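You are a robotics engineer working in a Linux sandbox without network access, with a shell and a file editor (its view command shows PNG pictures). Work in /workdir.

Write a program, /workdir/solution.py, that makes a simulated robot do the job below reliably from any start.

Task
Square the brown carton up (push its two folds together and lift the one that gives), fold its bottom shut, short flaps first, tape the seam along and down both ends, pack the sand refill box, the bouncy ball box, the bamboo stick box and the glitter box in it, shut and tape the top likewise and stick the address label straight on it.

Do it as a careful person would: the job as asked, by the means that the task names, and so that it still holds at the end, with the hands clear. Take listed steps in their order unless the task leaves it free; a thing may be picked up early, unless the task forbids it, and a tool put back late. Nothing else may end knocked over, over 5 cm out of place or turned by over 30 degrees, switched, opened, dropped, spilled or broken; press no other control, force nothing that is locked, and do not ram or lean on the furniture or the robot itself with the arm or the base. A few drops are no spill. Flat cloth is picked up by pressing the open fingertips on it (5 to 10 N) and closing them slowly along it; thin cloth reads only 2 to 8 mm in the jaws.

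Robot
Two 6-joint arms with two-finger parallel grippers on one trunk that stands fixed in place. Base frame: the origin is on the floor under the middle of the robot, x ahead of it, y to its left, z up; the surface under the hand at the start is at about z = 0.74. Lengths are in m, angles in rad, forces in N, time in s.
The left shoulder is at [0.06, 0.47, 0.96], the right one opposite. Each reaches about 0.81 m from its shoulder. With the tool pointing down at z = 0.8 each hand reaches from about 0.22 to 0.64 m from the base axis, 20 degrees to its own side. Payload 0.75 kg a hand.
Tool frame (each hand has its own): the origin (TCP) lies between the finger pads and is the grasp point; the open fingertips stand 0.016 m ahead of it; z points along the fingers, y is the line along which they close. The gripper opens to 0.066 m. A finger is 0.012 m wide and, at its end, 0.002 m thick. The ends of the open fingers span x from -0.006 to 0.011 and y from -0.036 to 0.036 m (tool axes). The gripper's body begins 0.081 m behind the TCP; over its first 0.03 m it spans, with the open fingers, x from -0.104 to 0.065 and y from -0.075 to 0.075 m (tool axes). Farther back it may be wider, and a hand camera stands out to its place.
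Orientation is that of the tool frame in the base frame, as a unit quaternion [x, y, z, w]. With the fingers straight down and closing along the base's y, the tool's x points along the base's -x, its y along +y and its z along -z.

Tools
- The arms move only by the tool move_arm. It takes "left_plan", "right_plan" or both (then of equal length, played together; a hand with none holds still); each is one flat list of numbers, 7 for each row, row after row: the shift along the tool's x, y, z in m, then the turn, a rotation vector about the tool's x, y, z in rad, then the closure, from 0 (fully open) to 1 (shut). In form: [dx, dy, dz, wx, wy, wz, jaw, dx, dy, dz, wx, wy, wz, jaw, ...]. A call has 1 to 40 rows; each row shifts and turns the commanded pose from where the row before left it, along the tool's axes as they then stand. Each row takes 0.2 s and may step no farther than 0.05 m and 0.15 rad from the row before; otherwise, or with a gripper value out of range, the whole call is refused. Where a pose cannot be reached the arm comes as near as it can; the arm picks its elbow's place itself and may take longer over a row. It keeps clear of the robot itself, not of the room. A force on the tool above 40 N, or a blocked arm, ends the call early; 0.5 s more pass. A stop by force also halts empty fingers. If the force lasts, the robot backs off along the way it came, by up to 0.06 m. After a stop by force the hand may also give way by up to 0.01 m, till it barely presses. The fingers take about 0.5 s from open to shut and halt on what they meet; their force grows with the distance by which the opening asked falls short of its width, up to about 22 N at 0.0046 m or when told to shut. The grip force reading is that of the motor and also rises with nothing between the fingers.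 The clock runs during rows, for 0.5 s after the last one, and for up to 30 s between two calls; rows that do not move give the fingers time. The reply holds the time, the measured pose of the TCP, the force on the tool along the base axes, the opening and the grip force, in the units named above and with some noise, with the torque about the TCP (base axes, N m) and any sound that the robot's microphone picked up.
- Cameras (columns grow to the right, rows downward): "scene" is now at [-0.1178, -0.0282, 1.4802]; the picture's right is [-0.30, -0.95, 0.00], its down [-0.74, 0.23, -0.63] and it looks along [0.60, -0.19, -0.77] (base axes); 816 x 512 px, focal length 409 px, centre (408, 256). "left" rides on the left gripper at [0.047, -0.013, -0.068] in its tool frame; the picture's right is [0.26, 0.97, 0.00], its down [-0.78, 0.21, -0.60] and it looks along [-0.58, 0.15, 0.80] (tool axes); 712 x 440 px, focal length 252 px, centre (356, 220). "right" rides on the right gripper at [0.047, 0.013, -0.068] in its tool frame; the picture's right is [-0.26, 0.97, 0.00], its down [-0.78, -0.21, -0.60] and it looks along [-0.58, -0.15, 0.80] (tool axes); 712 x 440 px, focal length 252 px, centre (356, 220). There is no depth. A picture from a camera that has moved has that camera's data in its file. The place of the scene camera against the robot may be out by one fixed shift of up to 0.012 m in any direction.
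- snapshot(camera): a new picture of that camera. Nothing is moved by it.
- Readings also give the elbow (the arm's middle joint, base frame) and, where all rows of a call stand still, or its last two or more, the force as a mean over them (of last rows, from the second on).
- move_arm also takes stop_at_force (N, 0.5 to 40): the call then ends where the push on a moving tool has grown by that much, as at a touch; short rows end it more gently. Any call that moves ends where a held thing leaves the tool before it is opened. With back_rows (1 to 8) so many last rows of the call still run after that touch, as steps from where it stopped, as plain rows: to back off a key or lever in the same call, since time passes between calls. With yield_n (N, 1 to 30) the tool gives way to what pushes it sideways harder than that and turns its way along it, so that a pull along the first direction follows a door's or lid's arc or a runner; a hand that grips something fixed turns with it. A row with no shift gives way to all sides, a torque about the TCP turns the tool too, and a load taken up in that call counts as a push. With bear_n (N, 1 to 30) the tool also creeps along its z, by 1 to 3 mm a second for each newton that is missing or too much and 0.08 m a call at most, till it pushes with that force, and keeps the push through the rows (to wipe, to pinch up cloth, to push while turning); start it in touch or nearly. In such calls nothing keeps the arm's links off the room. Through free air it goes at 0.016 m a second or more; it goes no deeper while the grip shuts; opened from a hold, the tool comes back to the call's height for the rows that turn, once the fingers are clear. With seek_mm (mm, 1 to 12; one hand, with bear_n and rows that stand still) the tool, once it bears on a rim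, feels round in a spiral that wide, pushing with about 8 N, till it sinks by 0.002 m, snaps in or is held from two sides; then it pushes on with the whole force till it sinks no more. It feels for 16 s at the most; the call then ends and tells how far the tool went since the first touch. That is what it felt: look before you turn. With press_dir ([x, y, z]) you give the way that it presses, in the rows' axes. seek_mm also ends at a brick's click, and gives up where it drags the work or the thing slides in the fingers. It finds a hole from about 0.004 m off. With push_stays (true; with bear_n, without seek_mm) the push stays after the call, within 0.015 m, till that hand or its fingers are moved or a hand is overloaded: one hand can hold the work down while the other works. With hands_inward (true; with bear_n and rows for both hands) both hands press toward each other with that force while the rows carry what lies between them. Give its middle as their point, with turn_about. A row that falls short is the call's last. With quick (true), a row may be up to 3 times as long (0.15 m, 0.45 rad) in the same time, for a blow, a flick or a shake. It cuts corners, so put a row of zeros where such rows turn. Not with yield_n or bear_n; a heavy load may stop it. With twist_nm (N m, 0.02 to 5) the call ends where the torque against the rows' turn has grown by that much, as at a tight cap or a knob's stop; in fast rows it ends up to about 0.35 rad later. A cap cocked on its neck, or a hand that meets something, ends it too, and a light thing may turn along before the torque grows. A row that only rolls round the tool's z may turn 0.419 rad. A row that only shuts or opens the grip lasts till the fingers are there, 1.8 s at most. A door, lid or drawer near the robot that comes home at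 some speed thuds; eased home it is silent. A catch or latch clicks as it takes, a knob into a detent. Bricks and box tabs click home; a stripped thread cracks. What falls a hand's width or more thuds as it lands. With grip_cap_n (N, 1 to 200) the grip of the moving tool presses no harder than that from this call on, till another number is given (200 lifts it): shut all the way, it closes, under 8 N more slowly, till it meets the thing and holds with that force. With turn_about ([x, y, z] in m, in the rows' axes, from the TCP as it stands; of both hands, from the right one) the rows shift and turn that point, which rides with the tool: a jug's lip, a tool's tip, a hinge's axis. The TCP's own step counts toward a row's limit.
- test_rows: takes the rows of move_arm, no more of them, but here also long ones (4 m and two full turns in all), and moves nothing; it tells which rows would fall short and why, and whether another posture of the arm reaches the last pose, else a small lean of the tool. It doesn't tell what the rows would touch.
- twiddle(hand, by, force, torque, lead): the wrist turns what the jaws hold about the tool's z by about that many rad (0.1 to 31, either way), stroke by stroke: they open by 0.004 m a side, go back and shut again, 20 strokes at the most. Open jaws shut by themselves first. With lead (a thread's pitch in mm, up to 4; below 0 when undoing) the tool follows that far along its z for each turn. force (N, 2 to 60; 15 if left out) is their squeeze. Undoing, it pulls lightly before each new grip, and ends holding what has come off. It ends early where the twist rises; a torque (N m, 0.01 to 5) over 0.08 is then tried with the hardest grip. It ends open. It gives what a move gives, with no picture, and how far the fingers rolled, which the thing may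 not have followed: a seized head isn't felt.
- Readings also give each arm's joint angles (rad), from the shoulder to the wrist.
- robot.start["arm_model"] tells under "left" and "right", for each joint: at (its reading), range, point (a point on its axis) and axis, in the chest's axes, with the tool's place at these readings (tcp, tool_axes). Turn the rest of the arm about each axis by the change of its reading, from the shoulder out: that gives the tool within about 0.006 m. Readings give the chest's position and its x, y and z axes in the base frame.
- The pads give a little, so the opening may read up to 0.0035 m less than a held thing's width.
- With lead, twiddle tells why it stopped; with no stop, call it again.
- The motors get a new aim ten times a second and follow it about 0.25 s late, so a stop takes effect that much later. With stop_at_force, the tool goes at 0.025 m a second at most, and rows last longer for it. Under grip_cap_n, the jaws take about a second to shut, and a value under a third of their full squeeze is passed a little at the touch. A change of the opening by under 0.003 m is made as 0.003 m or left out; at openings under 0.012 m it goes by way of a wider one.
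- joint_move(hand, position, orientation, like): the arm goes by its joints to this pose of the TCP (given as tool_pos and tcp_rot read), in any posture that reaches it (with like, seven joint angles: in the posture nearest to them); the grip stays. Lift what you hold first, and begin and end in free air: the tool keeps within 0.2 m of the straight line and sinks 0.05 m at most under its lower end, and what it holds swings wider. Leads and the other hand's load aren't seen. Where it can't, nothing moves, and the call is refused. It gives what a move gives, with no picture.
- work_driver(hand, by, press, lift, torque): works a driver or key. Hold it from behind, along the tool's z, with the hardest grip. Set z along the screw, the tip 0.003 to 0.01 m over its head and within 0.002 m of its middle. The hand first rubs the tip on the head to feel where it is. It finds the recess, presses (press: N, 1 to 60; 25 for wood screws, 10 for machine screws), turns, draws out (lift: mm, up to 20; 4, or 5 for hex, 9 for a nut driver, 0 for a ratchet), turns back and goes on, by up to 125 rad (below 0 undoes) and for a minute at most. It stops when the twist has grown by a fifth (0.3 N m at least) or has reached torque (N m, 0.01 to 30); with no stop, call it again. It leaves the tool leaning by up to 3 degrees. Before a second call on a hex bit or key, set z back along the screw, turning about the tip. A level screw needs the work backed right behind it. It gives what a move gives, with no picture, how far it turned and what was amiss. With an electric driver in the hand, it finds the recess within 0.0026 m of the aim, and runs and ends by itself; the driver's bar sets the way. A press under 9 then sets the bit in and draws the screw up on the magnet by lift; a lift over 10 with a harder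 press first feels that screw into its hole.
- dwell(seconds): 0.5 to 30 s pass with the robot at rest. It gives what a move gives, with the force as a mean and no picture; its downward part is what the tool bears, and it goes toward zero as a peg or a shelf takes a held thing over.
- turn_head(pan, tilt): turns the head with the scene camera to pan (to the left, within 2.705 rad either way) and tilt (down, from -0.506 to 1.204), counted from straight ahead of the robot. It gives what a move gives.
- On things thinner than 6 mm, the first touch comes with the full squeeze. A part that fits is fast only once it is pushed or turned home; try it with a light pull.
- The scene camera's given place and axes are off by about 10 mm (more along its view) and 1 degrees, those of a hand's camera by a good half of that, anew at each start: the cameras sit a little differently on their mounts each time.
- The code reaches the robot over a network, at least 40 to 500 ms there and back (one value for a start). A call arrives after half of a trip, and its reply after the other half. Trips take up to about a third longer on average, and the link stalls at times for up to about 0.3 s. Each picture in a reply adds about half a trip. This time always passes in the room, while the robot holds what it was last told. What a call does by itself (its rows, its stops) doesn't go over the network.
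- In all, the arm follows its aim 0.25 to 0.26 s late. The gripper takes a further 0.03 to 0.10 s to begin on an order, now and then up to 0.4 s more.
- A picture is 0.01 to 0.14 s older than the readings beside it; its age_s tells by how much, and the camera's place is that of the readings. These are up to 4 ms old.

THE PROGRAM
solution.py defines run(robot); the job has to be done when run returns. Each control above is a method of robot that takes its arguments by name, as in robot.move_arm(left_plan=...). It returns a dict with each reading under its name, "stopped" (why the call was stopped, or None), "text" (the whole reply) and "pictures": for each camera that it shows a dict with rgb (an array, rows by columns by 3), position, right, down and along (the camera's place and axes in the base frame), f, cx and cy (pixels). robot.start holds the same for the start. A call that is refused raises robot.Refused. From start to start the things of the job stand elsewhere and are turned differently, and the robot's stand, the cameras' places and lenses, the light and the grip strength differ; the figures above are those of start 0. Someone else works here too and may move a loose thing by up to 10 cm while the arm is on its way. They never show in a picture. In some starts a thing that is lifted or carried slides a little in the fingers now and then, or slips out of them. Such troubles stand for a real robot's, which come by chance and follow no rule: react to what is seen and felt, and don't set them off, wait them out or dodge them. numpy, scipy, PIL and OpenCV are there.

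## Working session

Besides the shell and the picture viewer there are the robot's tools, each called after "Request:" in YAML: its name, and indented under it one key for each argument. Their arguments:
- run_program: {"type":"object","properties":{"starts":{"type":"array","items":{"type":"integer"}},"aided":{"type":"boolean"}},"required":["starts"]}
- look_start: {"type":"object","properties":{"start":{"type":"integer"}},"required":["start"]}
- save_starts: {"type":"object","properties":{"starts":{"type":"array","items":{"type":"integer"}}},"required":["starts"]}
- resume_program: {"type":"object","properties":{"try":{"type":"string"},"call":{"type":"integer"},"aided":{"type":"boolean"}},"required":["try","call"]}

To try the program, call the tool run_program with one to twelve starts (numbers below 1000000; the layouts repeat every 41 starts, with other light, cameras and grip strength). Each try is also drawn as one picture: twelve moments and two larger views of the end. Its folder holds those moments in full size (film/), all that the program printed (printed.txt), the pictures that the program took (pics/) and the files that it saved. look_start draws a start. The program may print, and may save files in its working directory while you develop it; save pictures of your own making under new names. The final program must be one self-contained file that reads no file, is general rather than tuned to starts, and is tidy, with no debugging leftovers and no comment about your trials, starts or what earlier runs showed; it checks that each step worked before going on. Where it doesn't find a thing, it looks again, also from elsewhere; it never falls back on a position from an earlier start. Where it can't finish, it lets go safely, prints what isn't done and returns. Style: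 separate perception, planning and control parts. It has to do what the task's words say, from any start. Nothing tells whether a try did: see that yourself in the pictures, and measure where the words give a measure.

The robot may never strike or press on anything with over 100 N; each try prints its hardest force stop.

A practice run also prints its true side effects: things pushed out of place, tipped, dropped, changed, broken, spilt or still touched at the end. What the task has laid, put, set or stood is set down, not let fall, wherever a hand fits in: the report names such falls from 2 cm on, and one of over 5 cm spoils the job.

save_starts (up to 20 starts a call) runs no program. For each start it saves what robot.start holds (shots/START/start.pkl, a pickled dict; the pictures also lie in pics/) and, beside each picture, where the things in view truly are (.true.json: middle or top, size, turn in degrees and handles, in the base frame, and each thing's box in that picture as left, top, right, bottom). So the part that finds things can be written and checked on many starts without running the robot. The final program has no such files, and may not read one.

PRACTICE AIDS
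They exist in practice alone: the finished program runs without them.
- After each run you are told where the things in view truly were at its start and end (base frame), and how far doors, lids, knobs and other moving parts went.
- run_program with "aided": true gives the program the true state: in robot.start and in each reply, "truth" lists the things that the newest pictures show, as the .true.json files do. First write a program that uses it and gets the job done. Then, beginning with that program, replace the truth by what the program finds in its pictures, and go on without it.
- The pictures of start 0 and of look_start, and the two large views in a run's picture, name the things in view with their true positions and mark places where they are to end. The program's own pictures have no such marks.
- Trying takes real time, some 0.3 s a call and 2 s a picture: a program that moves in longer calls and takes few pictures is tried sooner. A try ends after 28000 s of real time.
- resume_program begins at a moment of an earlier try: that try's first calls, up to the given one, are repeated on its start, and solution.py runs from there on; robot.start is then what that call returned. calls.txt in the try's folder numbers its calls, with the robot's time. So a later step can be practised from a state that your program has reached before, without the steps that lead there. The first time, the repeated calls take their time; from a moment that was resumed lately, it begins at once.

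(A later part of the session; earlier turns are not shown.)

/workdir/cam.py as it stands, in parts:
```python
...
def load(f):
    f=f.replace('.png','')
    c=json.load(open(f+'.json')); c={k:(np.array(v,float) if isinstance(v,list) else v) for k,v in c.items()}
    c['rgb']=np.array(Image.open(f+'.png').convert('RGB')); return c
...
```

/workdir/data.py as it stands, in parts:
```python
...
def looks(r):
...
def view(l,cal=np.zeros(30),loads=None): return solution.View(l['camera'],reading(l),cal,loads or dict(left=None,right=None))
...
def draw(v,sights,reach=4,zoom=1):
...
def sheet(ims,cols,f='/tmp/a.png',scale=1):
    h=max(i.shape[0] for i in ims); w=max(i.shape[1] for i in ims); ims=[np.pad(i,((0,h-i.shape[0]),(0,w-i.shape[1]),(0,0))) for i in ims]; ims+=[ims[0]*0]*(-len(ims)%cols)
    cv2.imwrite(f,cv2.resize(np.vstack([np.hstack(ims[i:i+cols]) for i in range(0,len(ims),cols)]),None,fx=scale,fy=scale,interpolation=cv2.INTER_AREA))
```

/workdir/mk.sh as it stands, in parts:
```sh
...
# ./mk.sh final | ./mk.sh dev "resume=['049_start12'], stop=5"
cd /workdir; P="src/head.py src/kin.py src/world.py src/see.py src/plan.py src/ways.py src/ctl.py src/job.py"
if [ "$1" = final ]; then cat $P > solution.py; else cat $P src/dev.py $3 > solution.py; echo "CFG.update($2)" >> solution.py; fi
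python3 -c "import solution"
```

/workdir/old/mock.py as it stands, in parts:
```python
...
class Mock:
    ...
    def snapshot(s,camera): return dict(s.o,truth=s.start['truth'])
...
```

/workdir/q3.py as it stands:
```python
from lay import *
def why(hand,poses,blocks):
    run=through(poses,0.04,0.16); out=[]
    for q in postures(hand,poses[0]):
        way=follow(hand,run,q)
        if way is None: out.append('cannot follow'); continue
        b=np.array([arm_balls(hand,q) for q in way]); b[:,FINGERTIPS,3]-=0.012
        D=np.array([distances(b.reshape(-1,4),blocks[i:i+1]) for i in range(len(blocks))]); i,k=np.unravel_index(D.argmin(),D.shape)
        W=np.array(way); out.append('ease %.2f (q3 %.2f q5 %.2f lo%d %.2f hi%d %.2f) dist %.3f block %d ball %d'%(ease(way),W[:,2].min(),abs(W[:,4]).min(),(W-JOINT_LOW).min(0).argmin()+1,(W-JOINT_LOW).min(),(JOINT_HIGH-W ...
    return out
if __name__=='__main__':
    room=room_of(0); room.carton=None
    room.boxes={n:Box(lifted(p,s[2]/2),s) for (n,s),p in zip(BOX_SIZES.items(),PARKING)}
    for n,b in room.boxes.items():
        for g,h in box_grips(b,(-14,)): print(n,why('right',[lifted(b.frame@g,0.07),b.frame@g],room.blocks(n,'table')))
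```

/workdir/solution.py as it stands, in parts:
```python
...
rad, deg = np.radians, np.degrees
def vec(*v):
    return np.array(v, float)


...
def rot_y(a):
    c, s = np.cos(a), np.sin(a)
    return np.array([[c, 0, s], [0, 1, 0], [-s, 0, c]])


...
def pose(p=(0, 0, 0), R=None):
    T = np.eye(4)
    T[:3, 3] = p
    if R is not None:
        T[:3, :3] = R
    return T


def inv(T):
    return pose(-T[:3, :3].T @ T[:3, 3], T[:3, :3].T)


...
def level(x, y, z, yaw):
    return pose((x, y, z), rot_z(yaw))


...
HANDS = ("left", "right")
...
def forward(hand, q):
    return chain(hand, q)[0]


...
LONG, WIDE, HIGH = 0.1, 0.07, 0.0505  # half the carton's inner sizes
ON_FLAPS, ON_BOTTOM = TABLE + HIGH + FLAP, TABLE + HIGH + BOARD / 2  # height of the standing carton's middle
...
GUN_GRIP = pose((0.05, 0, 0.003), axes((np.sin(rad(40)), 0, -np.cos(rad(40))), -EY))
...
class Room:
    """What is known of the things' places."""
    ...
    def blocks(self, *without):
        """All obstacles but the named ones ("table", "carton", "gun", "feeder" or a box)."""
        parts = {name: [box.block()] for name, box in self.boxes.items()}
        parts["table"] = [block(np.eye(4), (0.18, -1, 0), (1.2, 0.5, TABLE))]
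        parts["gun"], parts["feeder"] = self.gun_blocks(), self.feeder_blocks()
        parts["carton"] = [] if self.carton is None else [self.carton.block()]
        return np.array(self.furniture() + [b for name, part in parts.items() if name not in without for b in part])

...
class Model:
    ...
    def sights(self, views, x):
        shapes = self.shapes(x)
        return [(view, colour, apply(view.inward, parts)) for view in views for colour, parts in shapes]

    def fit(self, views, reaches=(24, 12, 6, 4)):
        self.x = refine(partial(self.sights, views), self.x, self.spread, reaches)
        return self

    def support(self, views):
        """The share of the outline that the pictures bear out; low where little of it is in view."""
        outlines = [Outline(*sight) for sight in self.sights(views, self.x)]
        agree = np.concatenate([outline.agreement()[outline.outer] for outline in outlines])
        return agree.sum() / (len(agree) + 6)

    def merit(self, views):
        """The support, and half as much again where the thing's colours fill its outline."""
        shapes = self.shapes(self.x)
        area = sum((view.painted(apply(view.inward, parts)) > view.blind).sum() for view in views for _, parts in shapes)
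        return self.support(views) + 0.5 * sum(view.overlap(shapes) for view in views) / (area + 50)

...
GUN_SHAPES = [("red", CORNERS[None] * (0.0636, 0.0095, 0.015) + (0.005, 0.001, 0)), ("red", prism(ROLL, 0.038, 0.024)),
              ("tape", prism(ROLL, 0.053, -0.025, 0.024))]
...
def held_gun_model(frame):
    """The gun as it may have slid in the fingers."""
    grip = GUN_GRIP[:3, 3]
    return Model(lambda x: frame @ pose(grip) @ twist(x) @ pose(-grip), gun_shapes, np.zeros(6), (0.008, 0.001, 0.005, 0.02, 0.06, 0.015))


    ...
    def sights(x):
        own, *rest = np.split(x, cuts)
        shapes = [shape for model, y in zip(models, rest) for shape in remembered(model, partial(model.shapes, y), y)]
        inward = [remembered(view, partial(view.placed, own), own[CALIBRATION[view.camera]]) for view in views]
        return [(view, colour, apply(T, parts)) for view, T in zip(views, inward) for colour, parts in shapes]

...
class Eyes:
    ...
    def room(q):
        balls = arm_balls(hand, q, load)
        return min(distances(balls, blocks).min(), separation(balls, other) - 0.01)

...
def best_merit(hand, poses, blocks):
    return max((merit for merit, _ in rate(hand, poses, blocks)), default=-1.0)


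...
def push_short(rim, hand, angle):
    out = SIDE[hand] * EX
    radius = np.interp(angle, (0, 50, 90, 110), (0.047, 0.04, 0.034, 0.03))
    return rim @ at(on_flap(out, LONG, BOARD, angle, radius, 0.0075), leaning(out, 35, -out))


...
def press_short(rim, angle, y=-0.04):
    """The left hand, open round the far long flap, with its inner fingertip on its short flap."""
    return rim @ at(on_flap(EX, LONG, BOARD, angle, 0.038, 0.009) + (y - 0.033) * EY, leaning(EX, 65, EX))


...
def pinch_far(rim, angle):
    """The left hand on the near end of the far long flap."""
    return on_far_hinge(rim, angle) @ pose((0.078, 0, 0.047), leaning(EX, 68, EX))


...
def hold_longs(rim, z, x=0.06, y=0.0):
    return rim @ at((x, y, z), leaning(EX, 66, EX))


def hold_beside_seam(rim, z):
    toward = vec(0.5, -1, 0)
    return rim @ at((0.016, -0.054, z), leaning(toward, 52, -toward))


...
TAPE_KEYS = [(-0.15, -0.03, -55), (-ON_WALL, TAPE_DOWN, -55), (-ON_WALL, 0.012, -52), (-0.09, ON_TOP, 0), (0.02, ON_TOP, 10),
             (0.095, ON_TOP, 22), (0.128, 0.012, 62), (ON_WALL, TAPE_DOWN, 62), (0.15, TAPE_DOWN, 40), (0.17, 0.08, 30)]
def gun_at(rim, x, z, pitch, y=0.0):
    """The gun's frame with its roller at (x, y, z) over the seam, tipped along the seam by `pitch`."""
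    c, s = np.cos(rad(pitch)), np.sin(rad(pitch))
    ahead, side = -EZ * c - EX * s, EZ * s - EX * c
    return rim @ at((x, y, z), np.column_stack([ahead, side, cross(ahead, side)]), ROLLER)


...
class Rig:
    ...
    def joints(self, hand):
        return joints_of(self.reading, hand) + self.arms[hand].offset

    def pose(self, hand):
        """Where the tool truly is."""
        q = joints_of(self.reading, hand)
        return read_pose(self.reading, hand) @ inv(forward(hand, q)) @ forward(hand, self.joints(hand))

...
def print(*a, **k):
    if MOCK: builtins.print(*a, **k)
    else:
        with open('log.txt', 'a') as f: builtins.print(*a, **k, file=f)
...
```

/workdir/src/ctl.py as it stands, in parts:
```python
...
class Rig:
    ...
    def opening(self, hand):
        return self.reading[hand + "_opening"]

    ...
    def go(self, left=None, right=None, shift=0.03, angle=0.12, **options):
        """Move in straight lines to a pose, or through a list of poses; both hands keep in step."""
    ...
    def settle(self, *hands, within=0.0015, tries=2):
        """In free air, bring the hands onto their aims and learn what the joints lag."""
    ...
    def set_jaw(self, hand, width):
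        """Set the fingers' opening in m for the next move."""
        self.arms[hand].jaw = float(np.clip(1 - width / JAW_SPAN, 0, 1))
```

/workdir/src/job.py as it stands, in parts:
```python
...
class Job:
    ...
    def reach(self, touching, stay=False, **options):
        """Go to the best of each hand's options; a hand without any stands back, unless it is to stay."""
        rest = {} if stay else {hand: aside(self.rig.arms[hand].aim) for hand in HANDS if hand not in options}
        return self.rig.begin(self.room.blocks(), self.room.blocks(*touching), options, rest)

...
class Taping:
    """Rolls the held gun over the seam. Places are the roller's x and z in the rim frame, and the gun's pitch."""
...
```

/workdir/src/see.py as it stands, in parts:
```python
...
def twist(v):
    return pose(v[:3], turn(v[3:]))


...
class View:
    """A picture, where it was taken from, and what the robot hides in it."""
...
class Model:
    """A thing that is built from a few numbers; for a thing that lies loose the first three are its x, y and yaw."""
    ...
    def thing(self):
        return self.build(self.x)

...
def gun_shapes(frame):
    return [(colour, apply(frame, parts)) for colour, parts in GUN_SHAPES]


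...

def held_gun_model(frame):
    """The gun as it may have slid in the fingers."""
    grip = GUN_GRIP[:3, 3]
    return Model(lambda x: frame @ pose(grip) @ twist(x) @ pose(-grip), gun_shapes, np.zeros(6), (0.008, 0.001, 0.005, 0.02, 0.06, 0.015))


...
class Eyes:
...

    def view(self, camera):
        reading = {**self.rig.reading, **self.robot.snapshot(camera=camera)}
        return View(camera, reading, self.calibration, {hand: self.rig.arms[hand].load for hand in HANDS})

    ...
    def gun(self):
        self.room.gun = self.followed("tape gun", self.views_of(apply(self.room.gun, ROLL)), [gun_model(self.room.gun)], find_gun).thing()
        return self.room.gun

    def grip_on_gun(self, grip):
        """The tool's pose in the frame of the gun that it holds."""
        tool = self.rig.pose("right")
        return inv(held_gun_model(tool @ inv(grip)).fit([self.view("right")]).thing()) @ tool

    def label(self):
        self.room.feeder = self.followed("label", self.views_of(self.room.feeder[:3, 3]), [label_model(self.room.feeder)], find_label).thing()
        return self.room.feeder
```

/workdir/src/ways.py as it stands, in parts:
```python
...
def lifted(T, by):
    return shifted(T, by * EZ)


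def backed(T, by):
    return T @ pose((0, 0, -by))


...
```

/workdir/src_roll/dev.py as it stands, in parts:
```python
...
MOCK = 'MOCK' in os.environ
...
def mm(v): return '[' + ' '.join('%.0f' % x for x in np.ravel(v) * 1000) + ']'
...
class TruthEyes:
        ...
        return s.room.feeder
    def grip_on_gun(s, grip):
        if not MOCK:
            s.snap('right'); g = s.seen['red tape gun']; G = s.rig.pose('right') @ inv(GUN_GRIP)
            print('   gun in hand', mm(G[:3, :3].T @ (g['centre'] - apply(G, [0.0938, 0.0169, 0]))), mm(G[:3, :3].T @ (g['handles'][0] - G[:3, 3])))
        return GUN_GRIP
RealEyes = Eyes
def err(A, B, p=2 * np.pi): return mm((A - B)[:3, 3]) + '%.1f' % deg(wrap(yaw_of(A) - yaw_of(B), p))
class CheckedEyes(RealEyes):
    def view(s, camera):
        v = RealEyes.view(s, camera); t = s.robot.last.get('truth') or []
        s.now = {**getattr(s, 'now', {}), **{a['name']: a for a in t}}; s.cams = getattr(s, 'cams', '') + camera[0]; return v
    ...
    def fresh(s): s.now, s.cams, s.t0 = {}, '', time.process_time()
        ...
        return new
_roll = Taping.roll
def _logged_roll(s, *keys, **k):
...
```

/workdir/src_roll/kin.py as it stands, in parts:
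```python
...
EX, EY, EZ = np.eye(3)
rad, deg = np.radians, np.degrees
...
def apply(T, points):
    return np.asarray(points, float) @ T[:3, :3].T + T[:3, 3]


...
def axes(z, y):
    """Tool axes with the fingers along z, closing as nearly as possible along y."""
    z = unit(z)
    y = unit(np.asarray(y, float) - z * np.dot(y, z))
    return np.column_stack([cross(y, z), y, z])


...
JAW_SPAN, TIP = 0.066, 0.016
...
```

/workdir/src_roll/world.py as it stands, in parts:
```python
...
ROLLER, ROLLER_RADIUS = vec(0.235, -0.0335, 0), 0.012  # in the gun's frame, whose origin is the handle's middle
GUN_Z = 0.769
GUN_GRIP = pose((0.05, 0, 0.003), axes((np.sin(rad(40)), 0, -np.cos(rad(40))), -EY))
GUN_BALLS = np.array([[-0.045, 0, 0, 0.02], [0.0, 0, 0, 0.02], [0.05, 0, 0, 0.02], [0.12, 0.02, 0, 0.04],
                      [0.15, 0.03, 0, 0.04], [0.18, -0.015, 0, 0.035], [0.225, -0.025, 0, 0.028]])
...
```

View /tmp/a.png

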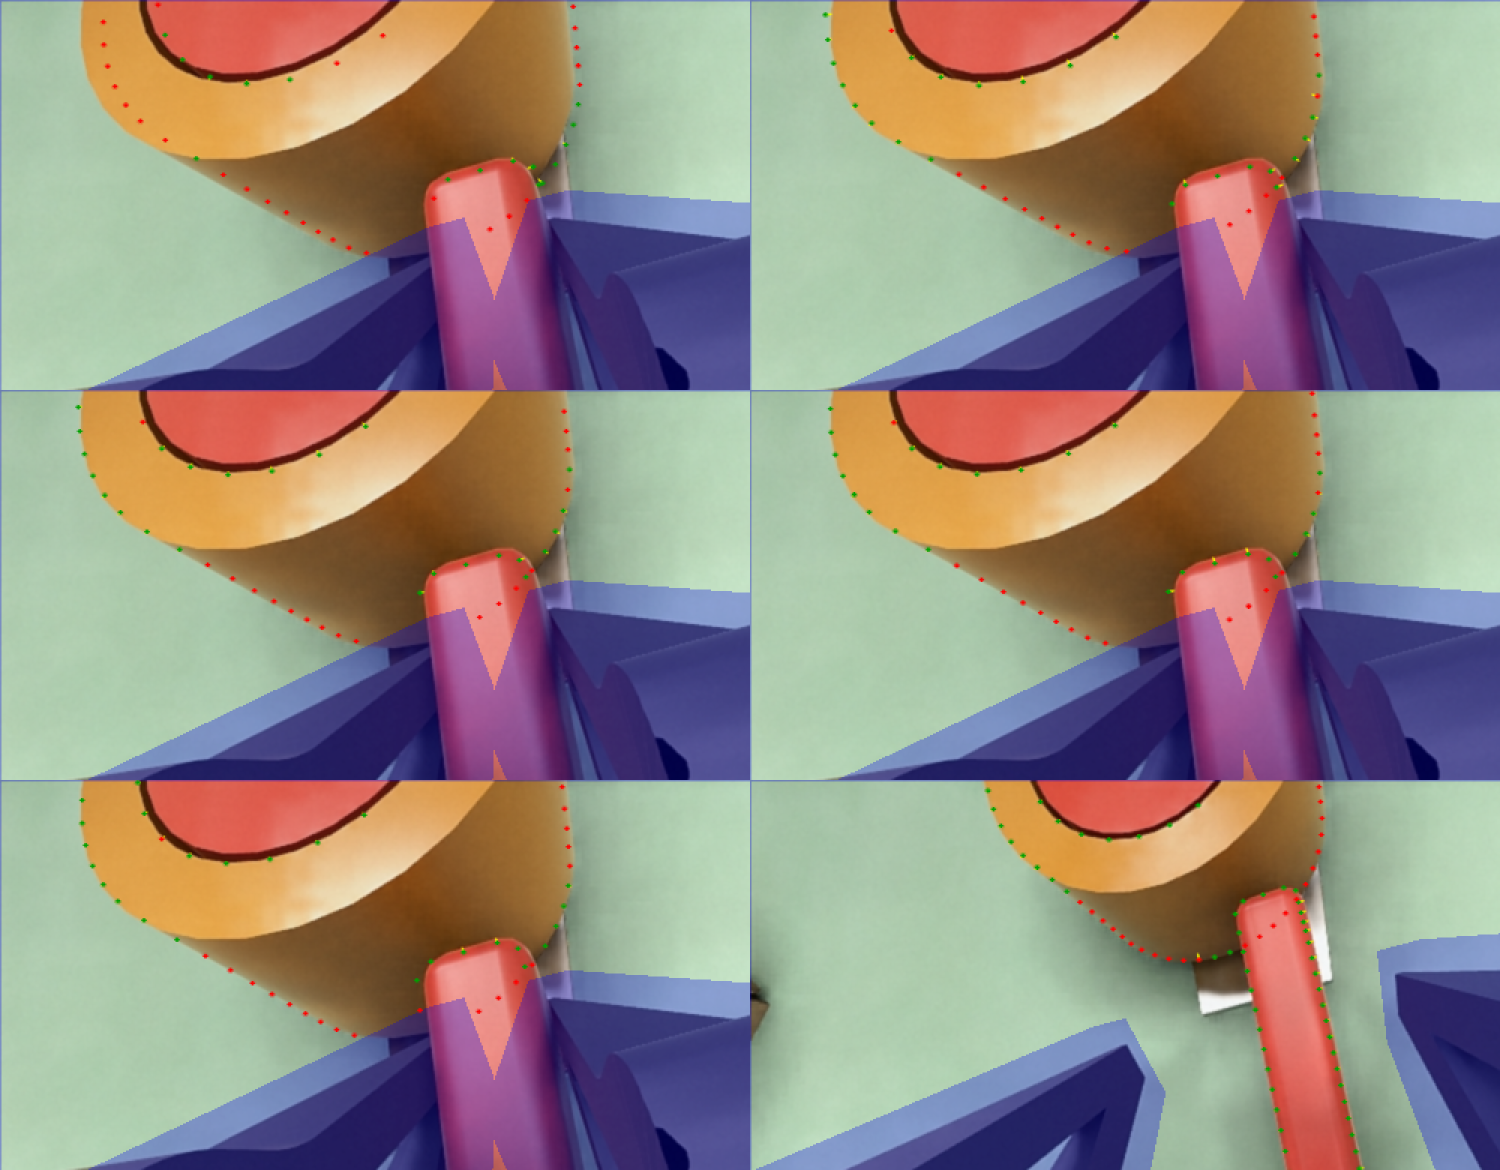

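```bash
cd /workdir && cat > r4.py <<'EOF'
from data import *
import solution as S
from solution import *
from builtins import print
L=looks('060_start0'); D=pickle.load(open('runs/060_start0/states.pkl','rb')); d=pickle.loads(D[6]['state']); cal=d['eyes']['calibration']
l=L[-1]; v=view(l,cal); q=v.joints['right']+cal[12:18]; tool=forward('right',q); G=tool@inv(GUN_GRIP)
v.blind[1:-1,1:-1]=0
S.GUN_SHAPES.append(("card",GUN_SHAPES[2][1]))
ims=[]
for a in (0,0.08,0.16,0.24):
    M=held_gun_model(G); M.x[4]=a; M.spread=vec(0.005,0.001,0.004,0.015,0.15,0.015); M.fit([v],(40,24,12,8,4)); print(a,M.x,M.support([v]),M.merit([v])); ims.append(draw(v,M.sights([v],M.x))[:,:500])
sheet(ims[::3],2,scale=1.5)
EOF
python3 r4.py
```

```text
0 [ 0.001 -0.     0.002 -0.     0.118 -0.004] 0.4672131147540984 0.8163792979371297
0.08 [ 0.002 -0.     0.002 -0.     0.121 -0.004] 0.47540983606557374 0.8249785991515359
0.16 [ 0.002 -0.     0.002 -0.     0.128 -0.003] 0.47107438016528924 0.8207741225783454
0.24 [ 0.002 -0.     0.003 -0.     0.137 -0.002] 0.4957983193277311 0.8466722003120917
```

View /tmp/a.png

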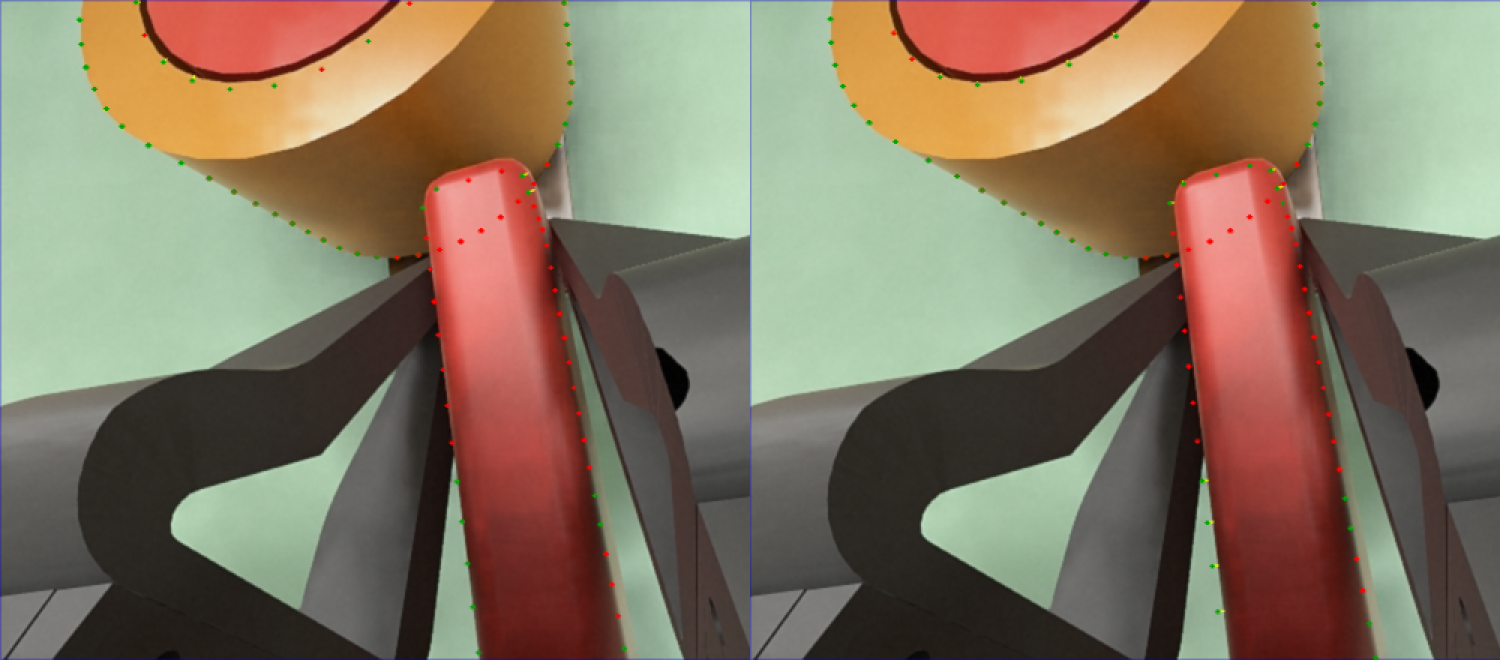

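```bash
cd /workdir && cat > r1.py <<'EOF'
import pickle,numpy as np,solution as S
from solution import *
from builtins import print
from q3 import why
D=pickle.load(open('runs/060_start0/states.pkl','rb')); d=pickle.loads(D[6]['state']); room=Room(); room.__dict__.update(d['room'])
B=room.blocks('carton','gun','table')
def drooped(a): g=GUN_GRIP[:3,3]; return inv(pose(g,rot_y(rad(a)))@pose(-g))@GUN_GRIP
for z in (ON_FLAPS,ON_BOTTOM):
  for x,y in ((0.39,-0.11),(0.37,-0.11),(0.37,-0.13),(0.39,-0.09),(0.35,-0.11)):
    print('%.2f'%z,x,y,' '.join('%d:'%a+'/'.join('%4.1f'%best_merit('right',[gun_at(level(x,y,z+HIGH,rad(a)),*k)@drooped(dr) for k in TAPE_KEYS],B) for dr in (0,11)) for a in range(120,151,5)))
for z in (ON_FLAPS,ON_BOTTOM):
  for a in (124,133,142):
    for dr in (0,11): print('%.2f'%z,a,dr,why('right',[gun_at(level(0.38,-0.11,z+HIGH,rad(a)),*k)@drooped(dr) for k in TAPE_KEYS],B))
EOF
python3 r1.py
```

```text
0.86 0.39 -0.11 120:-1.0/-1.0 125:-1.0/-1.0 130: 0.5/-1.0 135: 1.0/ 0.1 140: 0.3/-0.6 145:-0.9/-1.0 150:-1.0/-1.0
0.86 0.37 -0.11 120:-1.0/-1.0 125:-1.0/-1.0 130: 0.5/-1.0 135: 1.0/ 0.1 140: 1.0/ 0.4 145: 0.0/-1.0 150:-1.0/-1.0
0.86 0.37 -0.13 120:-1.0/-1.0 125: 0.4/-1.0 130: 0.8/-0.2 135: 1.0/ 0.5 140: 1.0/ 0.4 145: 0.0/-1.0 150:-1.0/-1.0
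0.86 0.39 -0.09 120:-1.0/-1.0 125:-1.0/-1.0 130:-0.1/-1.0 135: 0.6/-1.0 140: 0.3/-0.6 145:-0.9/-1.0 150:-1.0/-1.0
0.86 0.35 -0.11 120:-1.0/-1.0 125:-1.0/-1.0 130: 0.5/-1.0 135: 0.9/ 0.1 140: 1.0/ 0.7 145: 0.7/ 0.2 150:-0.1/-1.0
0.79 0.39 -0.11 120:-1.0/-1.0 125: 0.2/-1.0 130: 0.9/-0.1 135: 0.6/-0.0 140:-0.4/-1.3 145:-1.6/-1.0 150:-1.0/-1.0
0.79 0.37 -0.11 120:-1.0/-1.0 125: 0.2/-1.0 130: 0.9/-0.1 135: 0.6/ 0.7 140: 0.2/-0.3 145:-0.6/-1.0 150:-1.0/-1.0
0.79 0.37 -0.13 120:-0.2/-1.0 125: 0.7/-1.0 130: 0.7/ 0.5 135: 0.2/ 0.8 140: 0.2/-0.3 145:-0.6/-1.0 150:-1.0/-1.0
0.79 0.39 -0.09 120:-1.0/-1.0 125:-1.0/-1.0 130: 0.5/-1.0 135: 1.0/-0.0 140:-0.4/-1.3 145:-1.6/-1.0 150:-1.0/-1.0
0.79 0.35 -0.11 120:-1.0/-1.0 125: 0.1/-1.0 130: 0.8/-0.3 135: 0.6/ 0.7 140: 0.2/ 0.3 145: 0.1/-0.5 150:-0.8/-1.0
0.86 124 0 ['cannot follow', 'cannot follow']
0.86 124 11 ['cannot follow', 'cannot follow']
0.86 133 0 ['ease 0.79 (q3 0.90 q5 0.61 lo3 0.86 hi2 0.47) dist 0.054 block 4 ball 12', 'cannot follow']
0.86 133 11 ['cannot follow', 'cannot follow']
0.86 142 0 ['ease 0.87 (q3 0.94 q5 0.61 lo3 0.90 hi2 0.34) dist 0.006 block 4 ball 12', 'cannot follow']
0.86 142 11 ['ease -0.08 (q3 0.46 q5 0.90 lo3 0.42 hi2 0.12) dist -0.012 block 4 ball 12', 'cannot follow']
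0.79 124 0 ['ease -0.06 (q3 0.47 q5 0.38 lo3 0.43 hi2 0.10) dist 0.035 block 0 ball 1', 'cannot follow']
0.79 124 11 ['cannot follow', 'cannot follow']
0.79 133 0 ['ease 1.18 (q3 1.09 q5 0.39 lo3 1.05 hi2 0.36) dist 0.018 block 8 ball 2', 'cannot follow']
0.79 133 11 ['ease 0.50 (q3 0.75 q5 0.68 lo3 0.71 hi2 0.24) dist 0.021 block 4 ball 12', 'cannot follow']
0.79 142 0 ['ease 0.96 (q3 0.98 q5 0.38 lo3 0.94 hi2 0.24) dist -0.008 block 4 ball 12', 'cannot follow']
0.79 142 11 ['ease 0.17 (q3 0.59 q5 0.67 lo3 0.55 hi2 0.07) dist -0.025 block 4 ball 12', 'cannot follow']
```

```bash
cd /workdir && cat > r1.py <<'EOF'
import pickle,numpy as np,solution as S
from solution import *
from builtins import print
D=pickle.load(open('runs/060_start0/states.pkl','rb')); d=pickle.loads(D[6]['state']); room=Room(); room.__dict__.update(d['room'])
B=room.blocks('carton','gun','table')
def drooped(a): g=GUN_GRIP[:3,3]; return inv(pose(g,rot_y(rad(a)))@pose(-g))@GUN_GRIP
def c(m): return ' .123456789#'[0 if m<=0 else 1+int(m*10)] 
tilts=(-15,-10,-5,0,5,11)
print('yaw 115..150 by 5; effective tilt',[40+t for t in tilts],'left hand')
for z in (ON_FLAPS,ON_BOTTOM):
  for x,y in product((0.35,0.37,0.39),(-0.09,-0.12,-0.15)):
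    rims=[level(x,y,z+HIGH,rad(a)) for a in range(115,151,5)]
    print('%.2f'%z,x,'%5.2f'%y,'|'.join(''.join(c(best_merit('right',[gun_at(r,*k)@drooped(dr) for k in TAPE_KEYS],B)) for r in rims) for dr in tilts),'||',
      ''.join(c(min(best_merit('left',[hold_beside_seam(r,0)],B),best_merit('left',[hold_longs(r,0)],B))) for r in rims),'|',
      ''.join(c(min([best_merit('left',[press_short(r,35),press_short(r,106)]+[pinch_far(r,a) for a in (-25,25,68)],B)]+[best_merit(h,[push_short(r,h,a) for a in (-25,60,125)],B) for h in HANDS])) for r in rims))
EOF
python3 r1.py
```

```text
yaw 115..150 by 5; effective tilt [25, 30, 35, 40, 45, 51] left hand
0.86 0.35 -0.09    22222|  189996|   49#92|    6#7 |    176 |     21  || 27###### |   8###72
0.86 0.35 -0.12    2222 | 2899996|  59##92|  .6##7 |   27#6 |    381  ||  27##### |  269##96
0.86 0.35 -0.15   33322 |39##9996| 5#####2| .7###8 |  38##6 |   4891  ||   169### |  358###8
0.86 0.37 -0.09    2222 |  28998 |   49#4 |    6#. |    27  |     2   ||  38##### | 3 78#73 
0.86 0.37 -0.12    2222 | 289998 |  59##4 |  .6##. |   278  |    33   ||   37#### |   57#951
0.86 0.37 -0.15   2233  |3999998 | 5####4 | 17###. |  38#8  |   483   ||    37### |  1369#84
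0.86 0.39 -0.09    2222 |  2899  |   497  |    63  |    1   |         ||   48#### | 6 4773  
0.86 0.39 -0.12   2222  | 28999  |  59#7  |  .6#3  |   27   |    3    ||    48### | 3 4695. 
0.86 0.39 -0.15   2222  |399999  | 5###7  | 17##3  |  38#   |   36    ||     48## |   25774 
0.79 0.35 -0.09         |        |   441  |   3931 |    66  |    16   || 48###83  | 2263    
0.79 0.35 -0.12         |        |   4... |  49311 |   651  |   162   ||  38##83  |  46     
0.79 0.35 -0.15         |        |  4...  | 482112 |  7521  |  2722   ||   37#83  |  66     
0.79 0.37 -0.09         |        |   551  |   4#3  |    71  |    2    ||  59####9 | 5 661   
0.79 0.37 -0.12         |        |  44..  |  4#32  |   761  |   29    ||   59###9 | 1 661   
0.79 0.37 -0.15         |        |  4..1  | 48222  |  7531  |  295    ||    48##9 |  2661   
0.79 0.39 -0.09         |        |  .55.  |   49   |    5   |         ||  .69#### | 9 6664  
0.79 0.39 -0.12         |        |  54..  |  4#3   |   75   |   2     ||   .69### | 5 86641 
0.79 0.39 -0.15         |        | 44...  | 4922   |  753   |  29     ||     59## | 1 8666  
```

```bash
cd /workdir && python3 - <<'EOF'
p='src/see.py'; s=open(p).read()
s=s.replace('''def held_gun_model(frame):
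    """The gun as it may have slid in the fingers."""
    grip = GUN_GRIP[:3, 3]
    return Model(lambda x: frame @ pose(grip) @ twist(x) @ pose(-grip), gun_shapes, np.zeros(6), (0.008, 0.001, 0.005, 0.02, 0.06, 0.015))
''','''def held_gun_model(frame, over_table):
    """The gun as it may have slid and drooped in the fingers; over the bare table the roll's pale rim shows too."""
    def shapes(T):
        return gun_shapes(T) + [("card", gun_shapes(T)[-1][1])] * over_table

    return Model(lambda x: frame @ pose(GUN_PINCH) @ twist(x) @ pose(-GUN_PINCH), shapes, 0.08 * over_table * np.eye(6)[4],
                 (0.005, 0.001, 0.004, 0.015, 0.15 if over_table else 0.06, 0.015))
''')
a=s.index('    def grip_on_gun(self, grip):'); b=s.index('    def label(self):')
s=s[:a]+'''    def grip_on_gun(self, grip, over_table):
        """The tool's pose in the frame of the gun that it holds."""
        tool, views = self.rig.pose("right"), [self.view(camera, False) for camera in ("right", "scene")]
        views[0].blind[1:-1, 1:-1] = 0
        return inv(held_gun_model(tool @ inv(grip), over_table).fit(views, (40, 24, 12, 8, 4, 4)).thing()) @ tool

'''+s[b:]
s=s.replace('''    def view(self, camera):
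        reading = {**self.rig.reading, **self.robot.snapshot(camera=camera)}
        return View(camera, reading, self.calibration, {hand: self.rig.arms[hand].load for hand in HANDS})''','''    def view(self, camera, hide_loads=True):
        reading = {**self.rig.reading, **self.robot.snapshot(camera=camera)}
        return View(camera, reading, self.calibration, {hand: self.rig.arms[hand].load if hide_loads else None for hand in HANDS})''')
open(p,'w').write(s)
p='src/world.py'; s=open(p).read()
s=s.replace('''GUN_Z = 0.769
GUN_GRIP = pose((0.05, 0, 0.003), axes((np.sin(rad(40)), 0, -np.cos(rad(40))), -EY))
''','''GUN_Z, GUN_PINCH = 0.769, vec(0.05, 0, 0.004)
GUN_GRIP = pose(GUN_PINCH, axes((np.sin(rad(40)), 0, -np.cos(rad(40))), -EY))
''')
open(p,'w').write(s)
p='src/dev.py'; s=open(p).read()
s=s.replace("    def view(s, camera):\n        v = RealEyes.view(s, camera);","    def view(s, camera, *a):\n        v = RealEyes.view(s, camera, *a);")
s=s.replace("def grip_on_gun(s, grip):\n        if not MOCK:","def grip_on_gun(s, grip, over):\n        if not MOCK:").replace("        return GUN_GRIP\nRealEyes","        return grip\nRealEyes")
a=s.index("    def grip_on_gun(s, grip):\n        s.fresh()"); b=s.index("_roll = Taping.roll")
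s=s[:a]+'''    def grip_on_gun(s, grip, over):
        s.fresh(); new = RealEyes.grip_on_gun(s, grip, over); G = s.rig.pose('right') @ inv(new); g = s.now.get('red tape gun'); e = ''
        if g:
            c, h = G[:3, :3].T @ (g['centre'] - apply(G, [0.0938, 0.0169, 0])), G[:3, :3].T @ (g['handles'][0] - G[:3, 3])
            e = 'true tilt %.1f (world %d) roller off %s' % (deg(np.arctan2(new[0, 2], -new[2, 2]) + (h[2] - c[2]) / 0.0938), g['tilt'], mm(h + (c - h) * vec(0, 2.5, 2.5)))
        print('t%.0f' % s.robot.t, 'gun in hand: tilt %.1f at' % deg(np.arctan2(new[0, 2], -new[2, 2])), mm(new[:3, 3]), 'o%.0f f%.0f' % (1000 * s.rig.opening('right'), s.rig.reading['right_grasp_force']), e)
        return new
'''+s[b:]
open(p,'w').write(s)
EOF
cat > /tmp/x60.py <<'EOF'
def gun_test(self):
    rig, room = self.rig, self.room
    for tilt, along, z in ((40, .05, .004), (40, .05, .008), (34, .053, .004), (34, .053, .008), (28, .055, .004), (34, .053, -.004), (44,.05,.007)):
        H = pose((along, 0, z), axes((np.sin(rad(tilt)), 0, -np.cos(rad(tilt))), -EY))
        rig.set_jaw("right", JAW_SPAN); grip = room.gun @ H
        try: self.reach(("gun", "table"), right=[(None, [backed(grip, 0.05), grip, lifted(grip, 0.07)])])
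        except Trouble as w: print(w); continue
        grip = self.eyes.gun() @ H
        rig.go(right=backed(grip, 0.035)); rig.settle("right"); rig.go(right=grip, shift=0.015); rig.settle("right"); rig.grip(right=0)
        print('variant', tilt, along, z, 'e', mm(rig.pose('right')[:3, 3] - grip[:3, 3]))
        rig.go(right=lifted(grip, 0.07), shift=0.015)
        new = self.eyes.grip_on_gun(H, True); put = room.gun @ new
        rig.go(right=lifted(put, 0.015)); rig.go(right=lifted(put, 0.001), shift=0.005); rig.grip(right=0.05); rig.go(right=backed(put, 0.05))
Job.steps = lambda s: [("look", s.look_round), ("gun", partial(gun_test, s))]
EOF
./mk.sh dev "resume=None,watch=900" /tmp/x60.py && timeout 100 python3 mock.py 0 1 8 20 22 28 3 5 -v | grep -v variant | cut -c1-150
```

```text
## 0 look: t0 call 0 pics 0 real 0
## 1 gun: t3 call 1 pics 0 real 0
   low merit {'right': 0.43}
   low merit {'right': 0.15}
!! JUMP right call 37 row 0 [-0.21  0.1   2.4   1.26  0.18  1.62] [-0.21  0.23  2.42  1.87  0.18  1.  ]
   low merit {'right': 0.17}
!! JUMP right call 50 row 0 [-0.21  0.09  2.39  1.18  0.19  1.71] [-0.21  0.21  2.42  1.79  0.17  1.09]
   low merit {'right': -inf}
the right hand cannot work at [ 0.43 -0.51  0.84]
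   low merit {'right': 0.11}
## done t97 call 79 real 0
## 0 look: t0 call 0 pics 0 real 0
## 1 gun: t4 call 1 pics 0 real 0
   low merit {'right': 0.16}
   low merit {'right': 0.1}
   low merit {'right': -inf}
the right hand cannot work at [ 0.43 -0.47  0.84]
   low merit {'right': -inf}
the right hand cannot work at [ 0.43 -0.47  0.85]
   low merit {'right': -inf}
the right hand cannot work at [ 0.43 -0.47  0.84]
   low merit {'right': -inf}
the right hand cannot work at [ 0.43 -0.47  0.84]
## done t51 call 40 real 0
## 0 look: t0 call 0 pics 0 real 0
## 1 gun: t4 call 1 pics 0 real 0
## done t112 call 92 real 0
## 0 look: t0 call 0 pics 0 real 0
## 1 gun: t3 call 1 pics 0 real 0
   low merit {'right': 0.16}
   low merit {'right': 0.1}
   low merit {'right': -inf}
the right hand cannot work at [ 0.43 -0.47  0.84]
   low merit {'right': -inf}
the right hand cannot work at [ 0.43 -0.47  0.85]
   low merit {'right': -inf}
the right hand cannot work at [ 0.43 -0.47  0.84]
   low merit {'right': -inf}
the right hand cannot work at [ 0.43 -0.47  0.84]
## done t50 call 40 real 0
## 0 look: t0 call 0 pics 0 real 0
## 1 gun: t3 call 1 pics 0 real 0
   low merit {'right': 0.43}
   low merit {'right': 0.39}
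   low merit {'right': 0.1}
!! JUMP right call 37 row 0 [-0.19  0.1   2.4   1.26  0.17  1.63] [-0.19  0.23  2.43  1.91  0.17  0.98]
   low merit {'right': -inf}
the right hand cannot work at [ 0.43 -0.51  0.85]
   low merit {'right': -inf}
the right hand cannot work at [ 0.43 -0.51  0.84]
   low merit {'right': 0.07}
!! JUMP right call 50 row 0 [-0.19  0.13  2.4   1.45  0.15  1.45] [-0.19  0.26  2.43  2.06  0.18  0.82]
## done t83 call 66 real 0
## 0 look: t0 call 0 pics 0 real 0
!! UNREACHABLE left call 1 row 0 [ 0.353 -0.004  0.996] [-0.  0. -1.]
## 1 gun: t4 call 1 pics 0 real 0
## done t113 call 92 real 0
## 0 look: t0 call 0 pics 0 real 0
## 1 gun: t3 call 1 pics 0 real 0
   low merit {'right': 0.17}
   low merit {'right': 0.1}
   low merit {'right': -inf}
the right hand cannot work at [ 0.43 -0.47  0.84]
   low merit {'right': -inf}
the right hand cannot work at [ 0.43 -0.47  0.85]
   low merit {'right': -inf}
the right hand cannot work at [ 0.43 -0.47  0.84]
   low merit {'right': -inf}
the right hand cannot work at [ 0.43 -0.47  0.84]
## done t50 call 40 real 0
## 0 look: t0 call 0 pics 0 real 0
## 1 gun: t3 call 1 pics 0 real 0
   low merit {'right': 0.2}
!! JUMP right call 37 row 0 [-0.06  0.04  2.49  1.41  0.18  1.44] [-0.06  0.18  2.52  2.01  0.21  0.83]
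   low merit {'right': 0.22}
!! JUMP right call 50 row 0 [-0.06  0.03  2.48  1.32  0.19  1.53] [-0.06  0.16  2.51  1.93  0.2   0.91]
   low merit {'right': -inf}
the right hand cannot work at [ 0.41 -0.45  0.84]
   low merit {'right': 0.19}
## done t97 call 79 real 0
```

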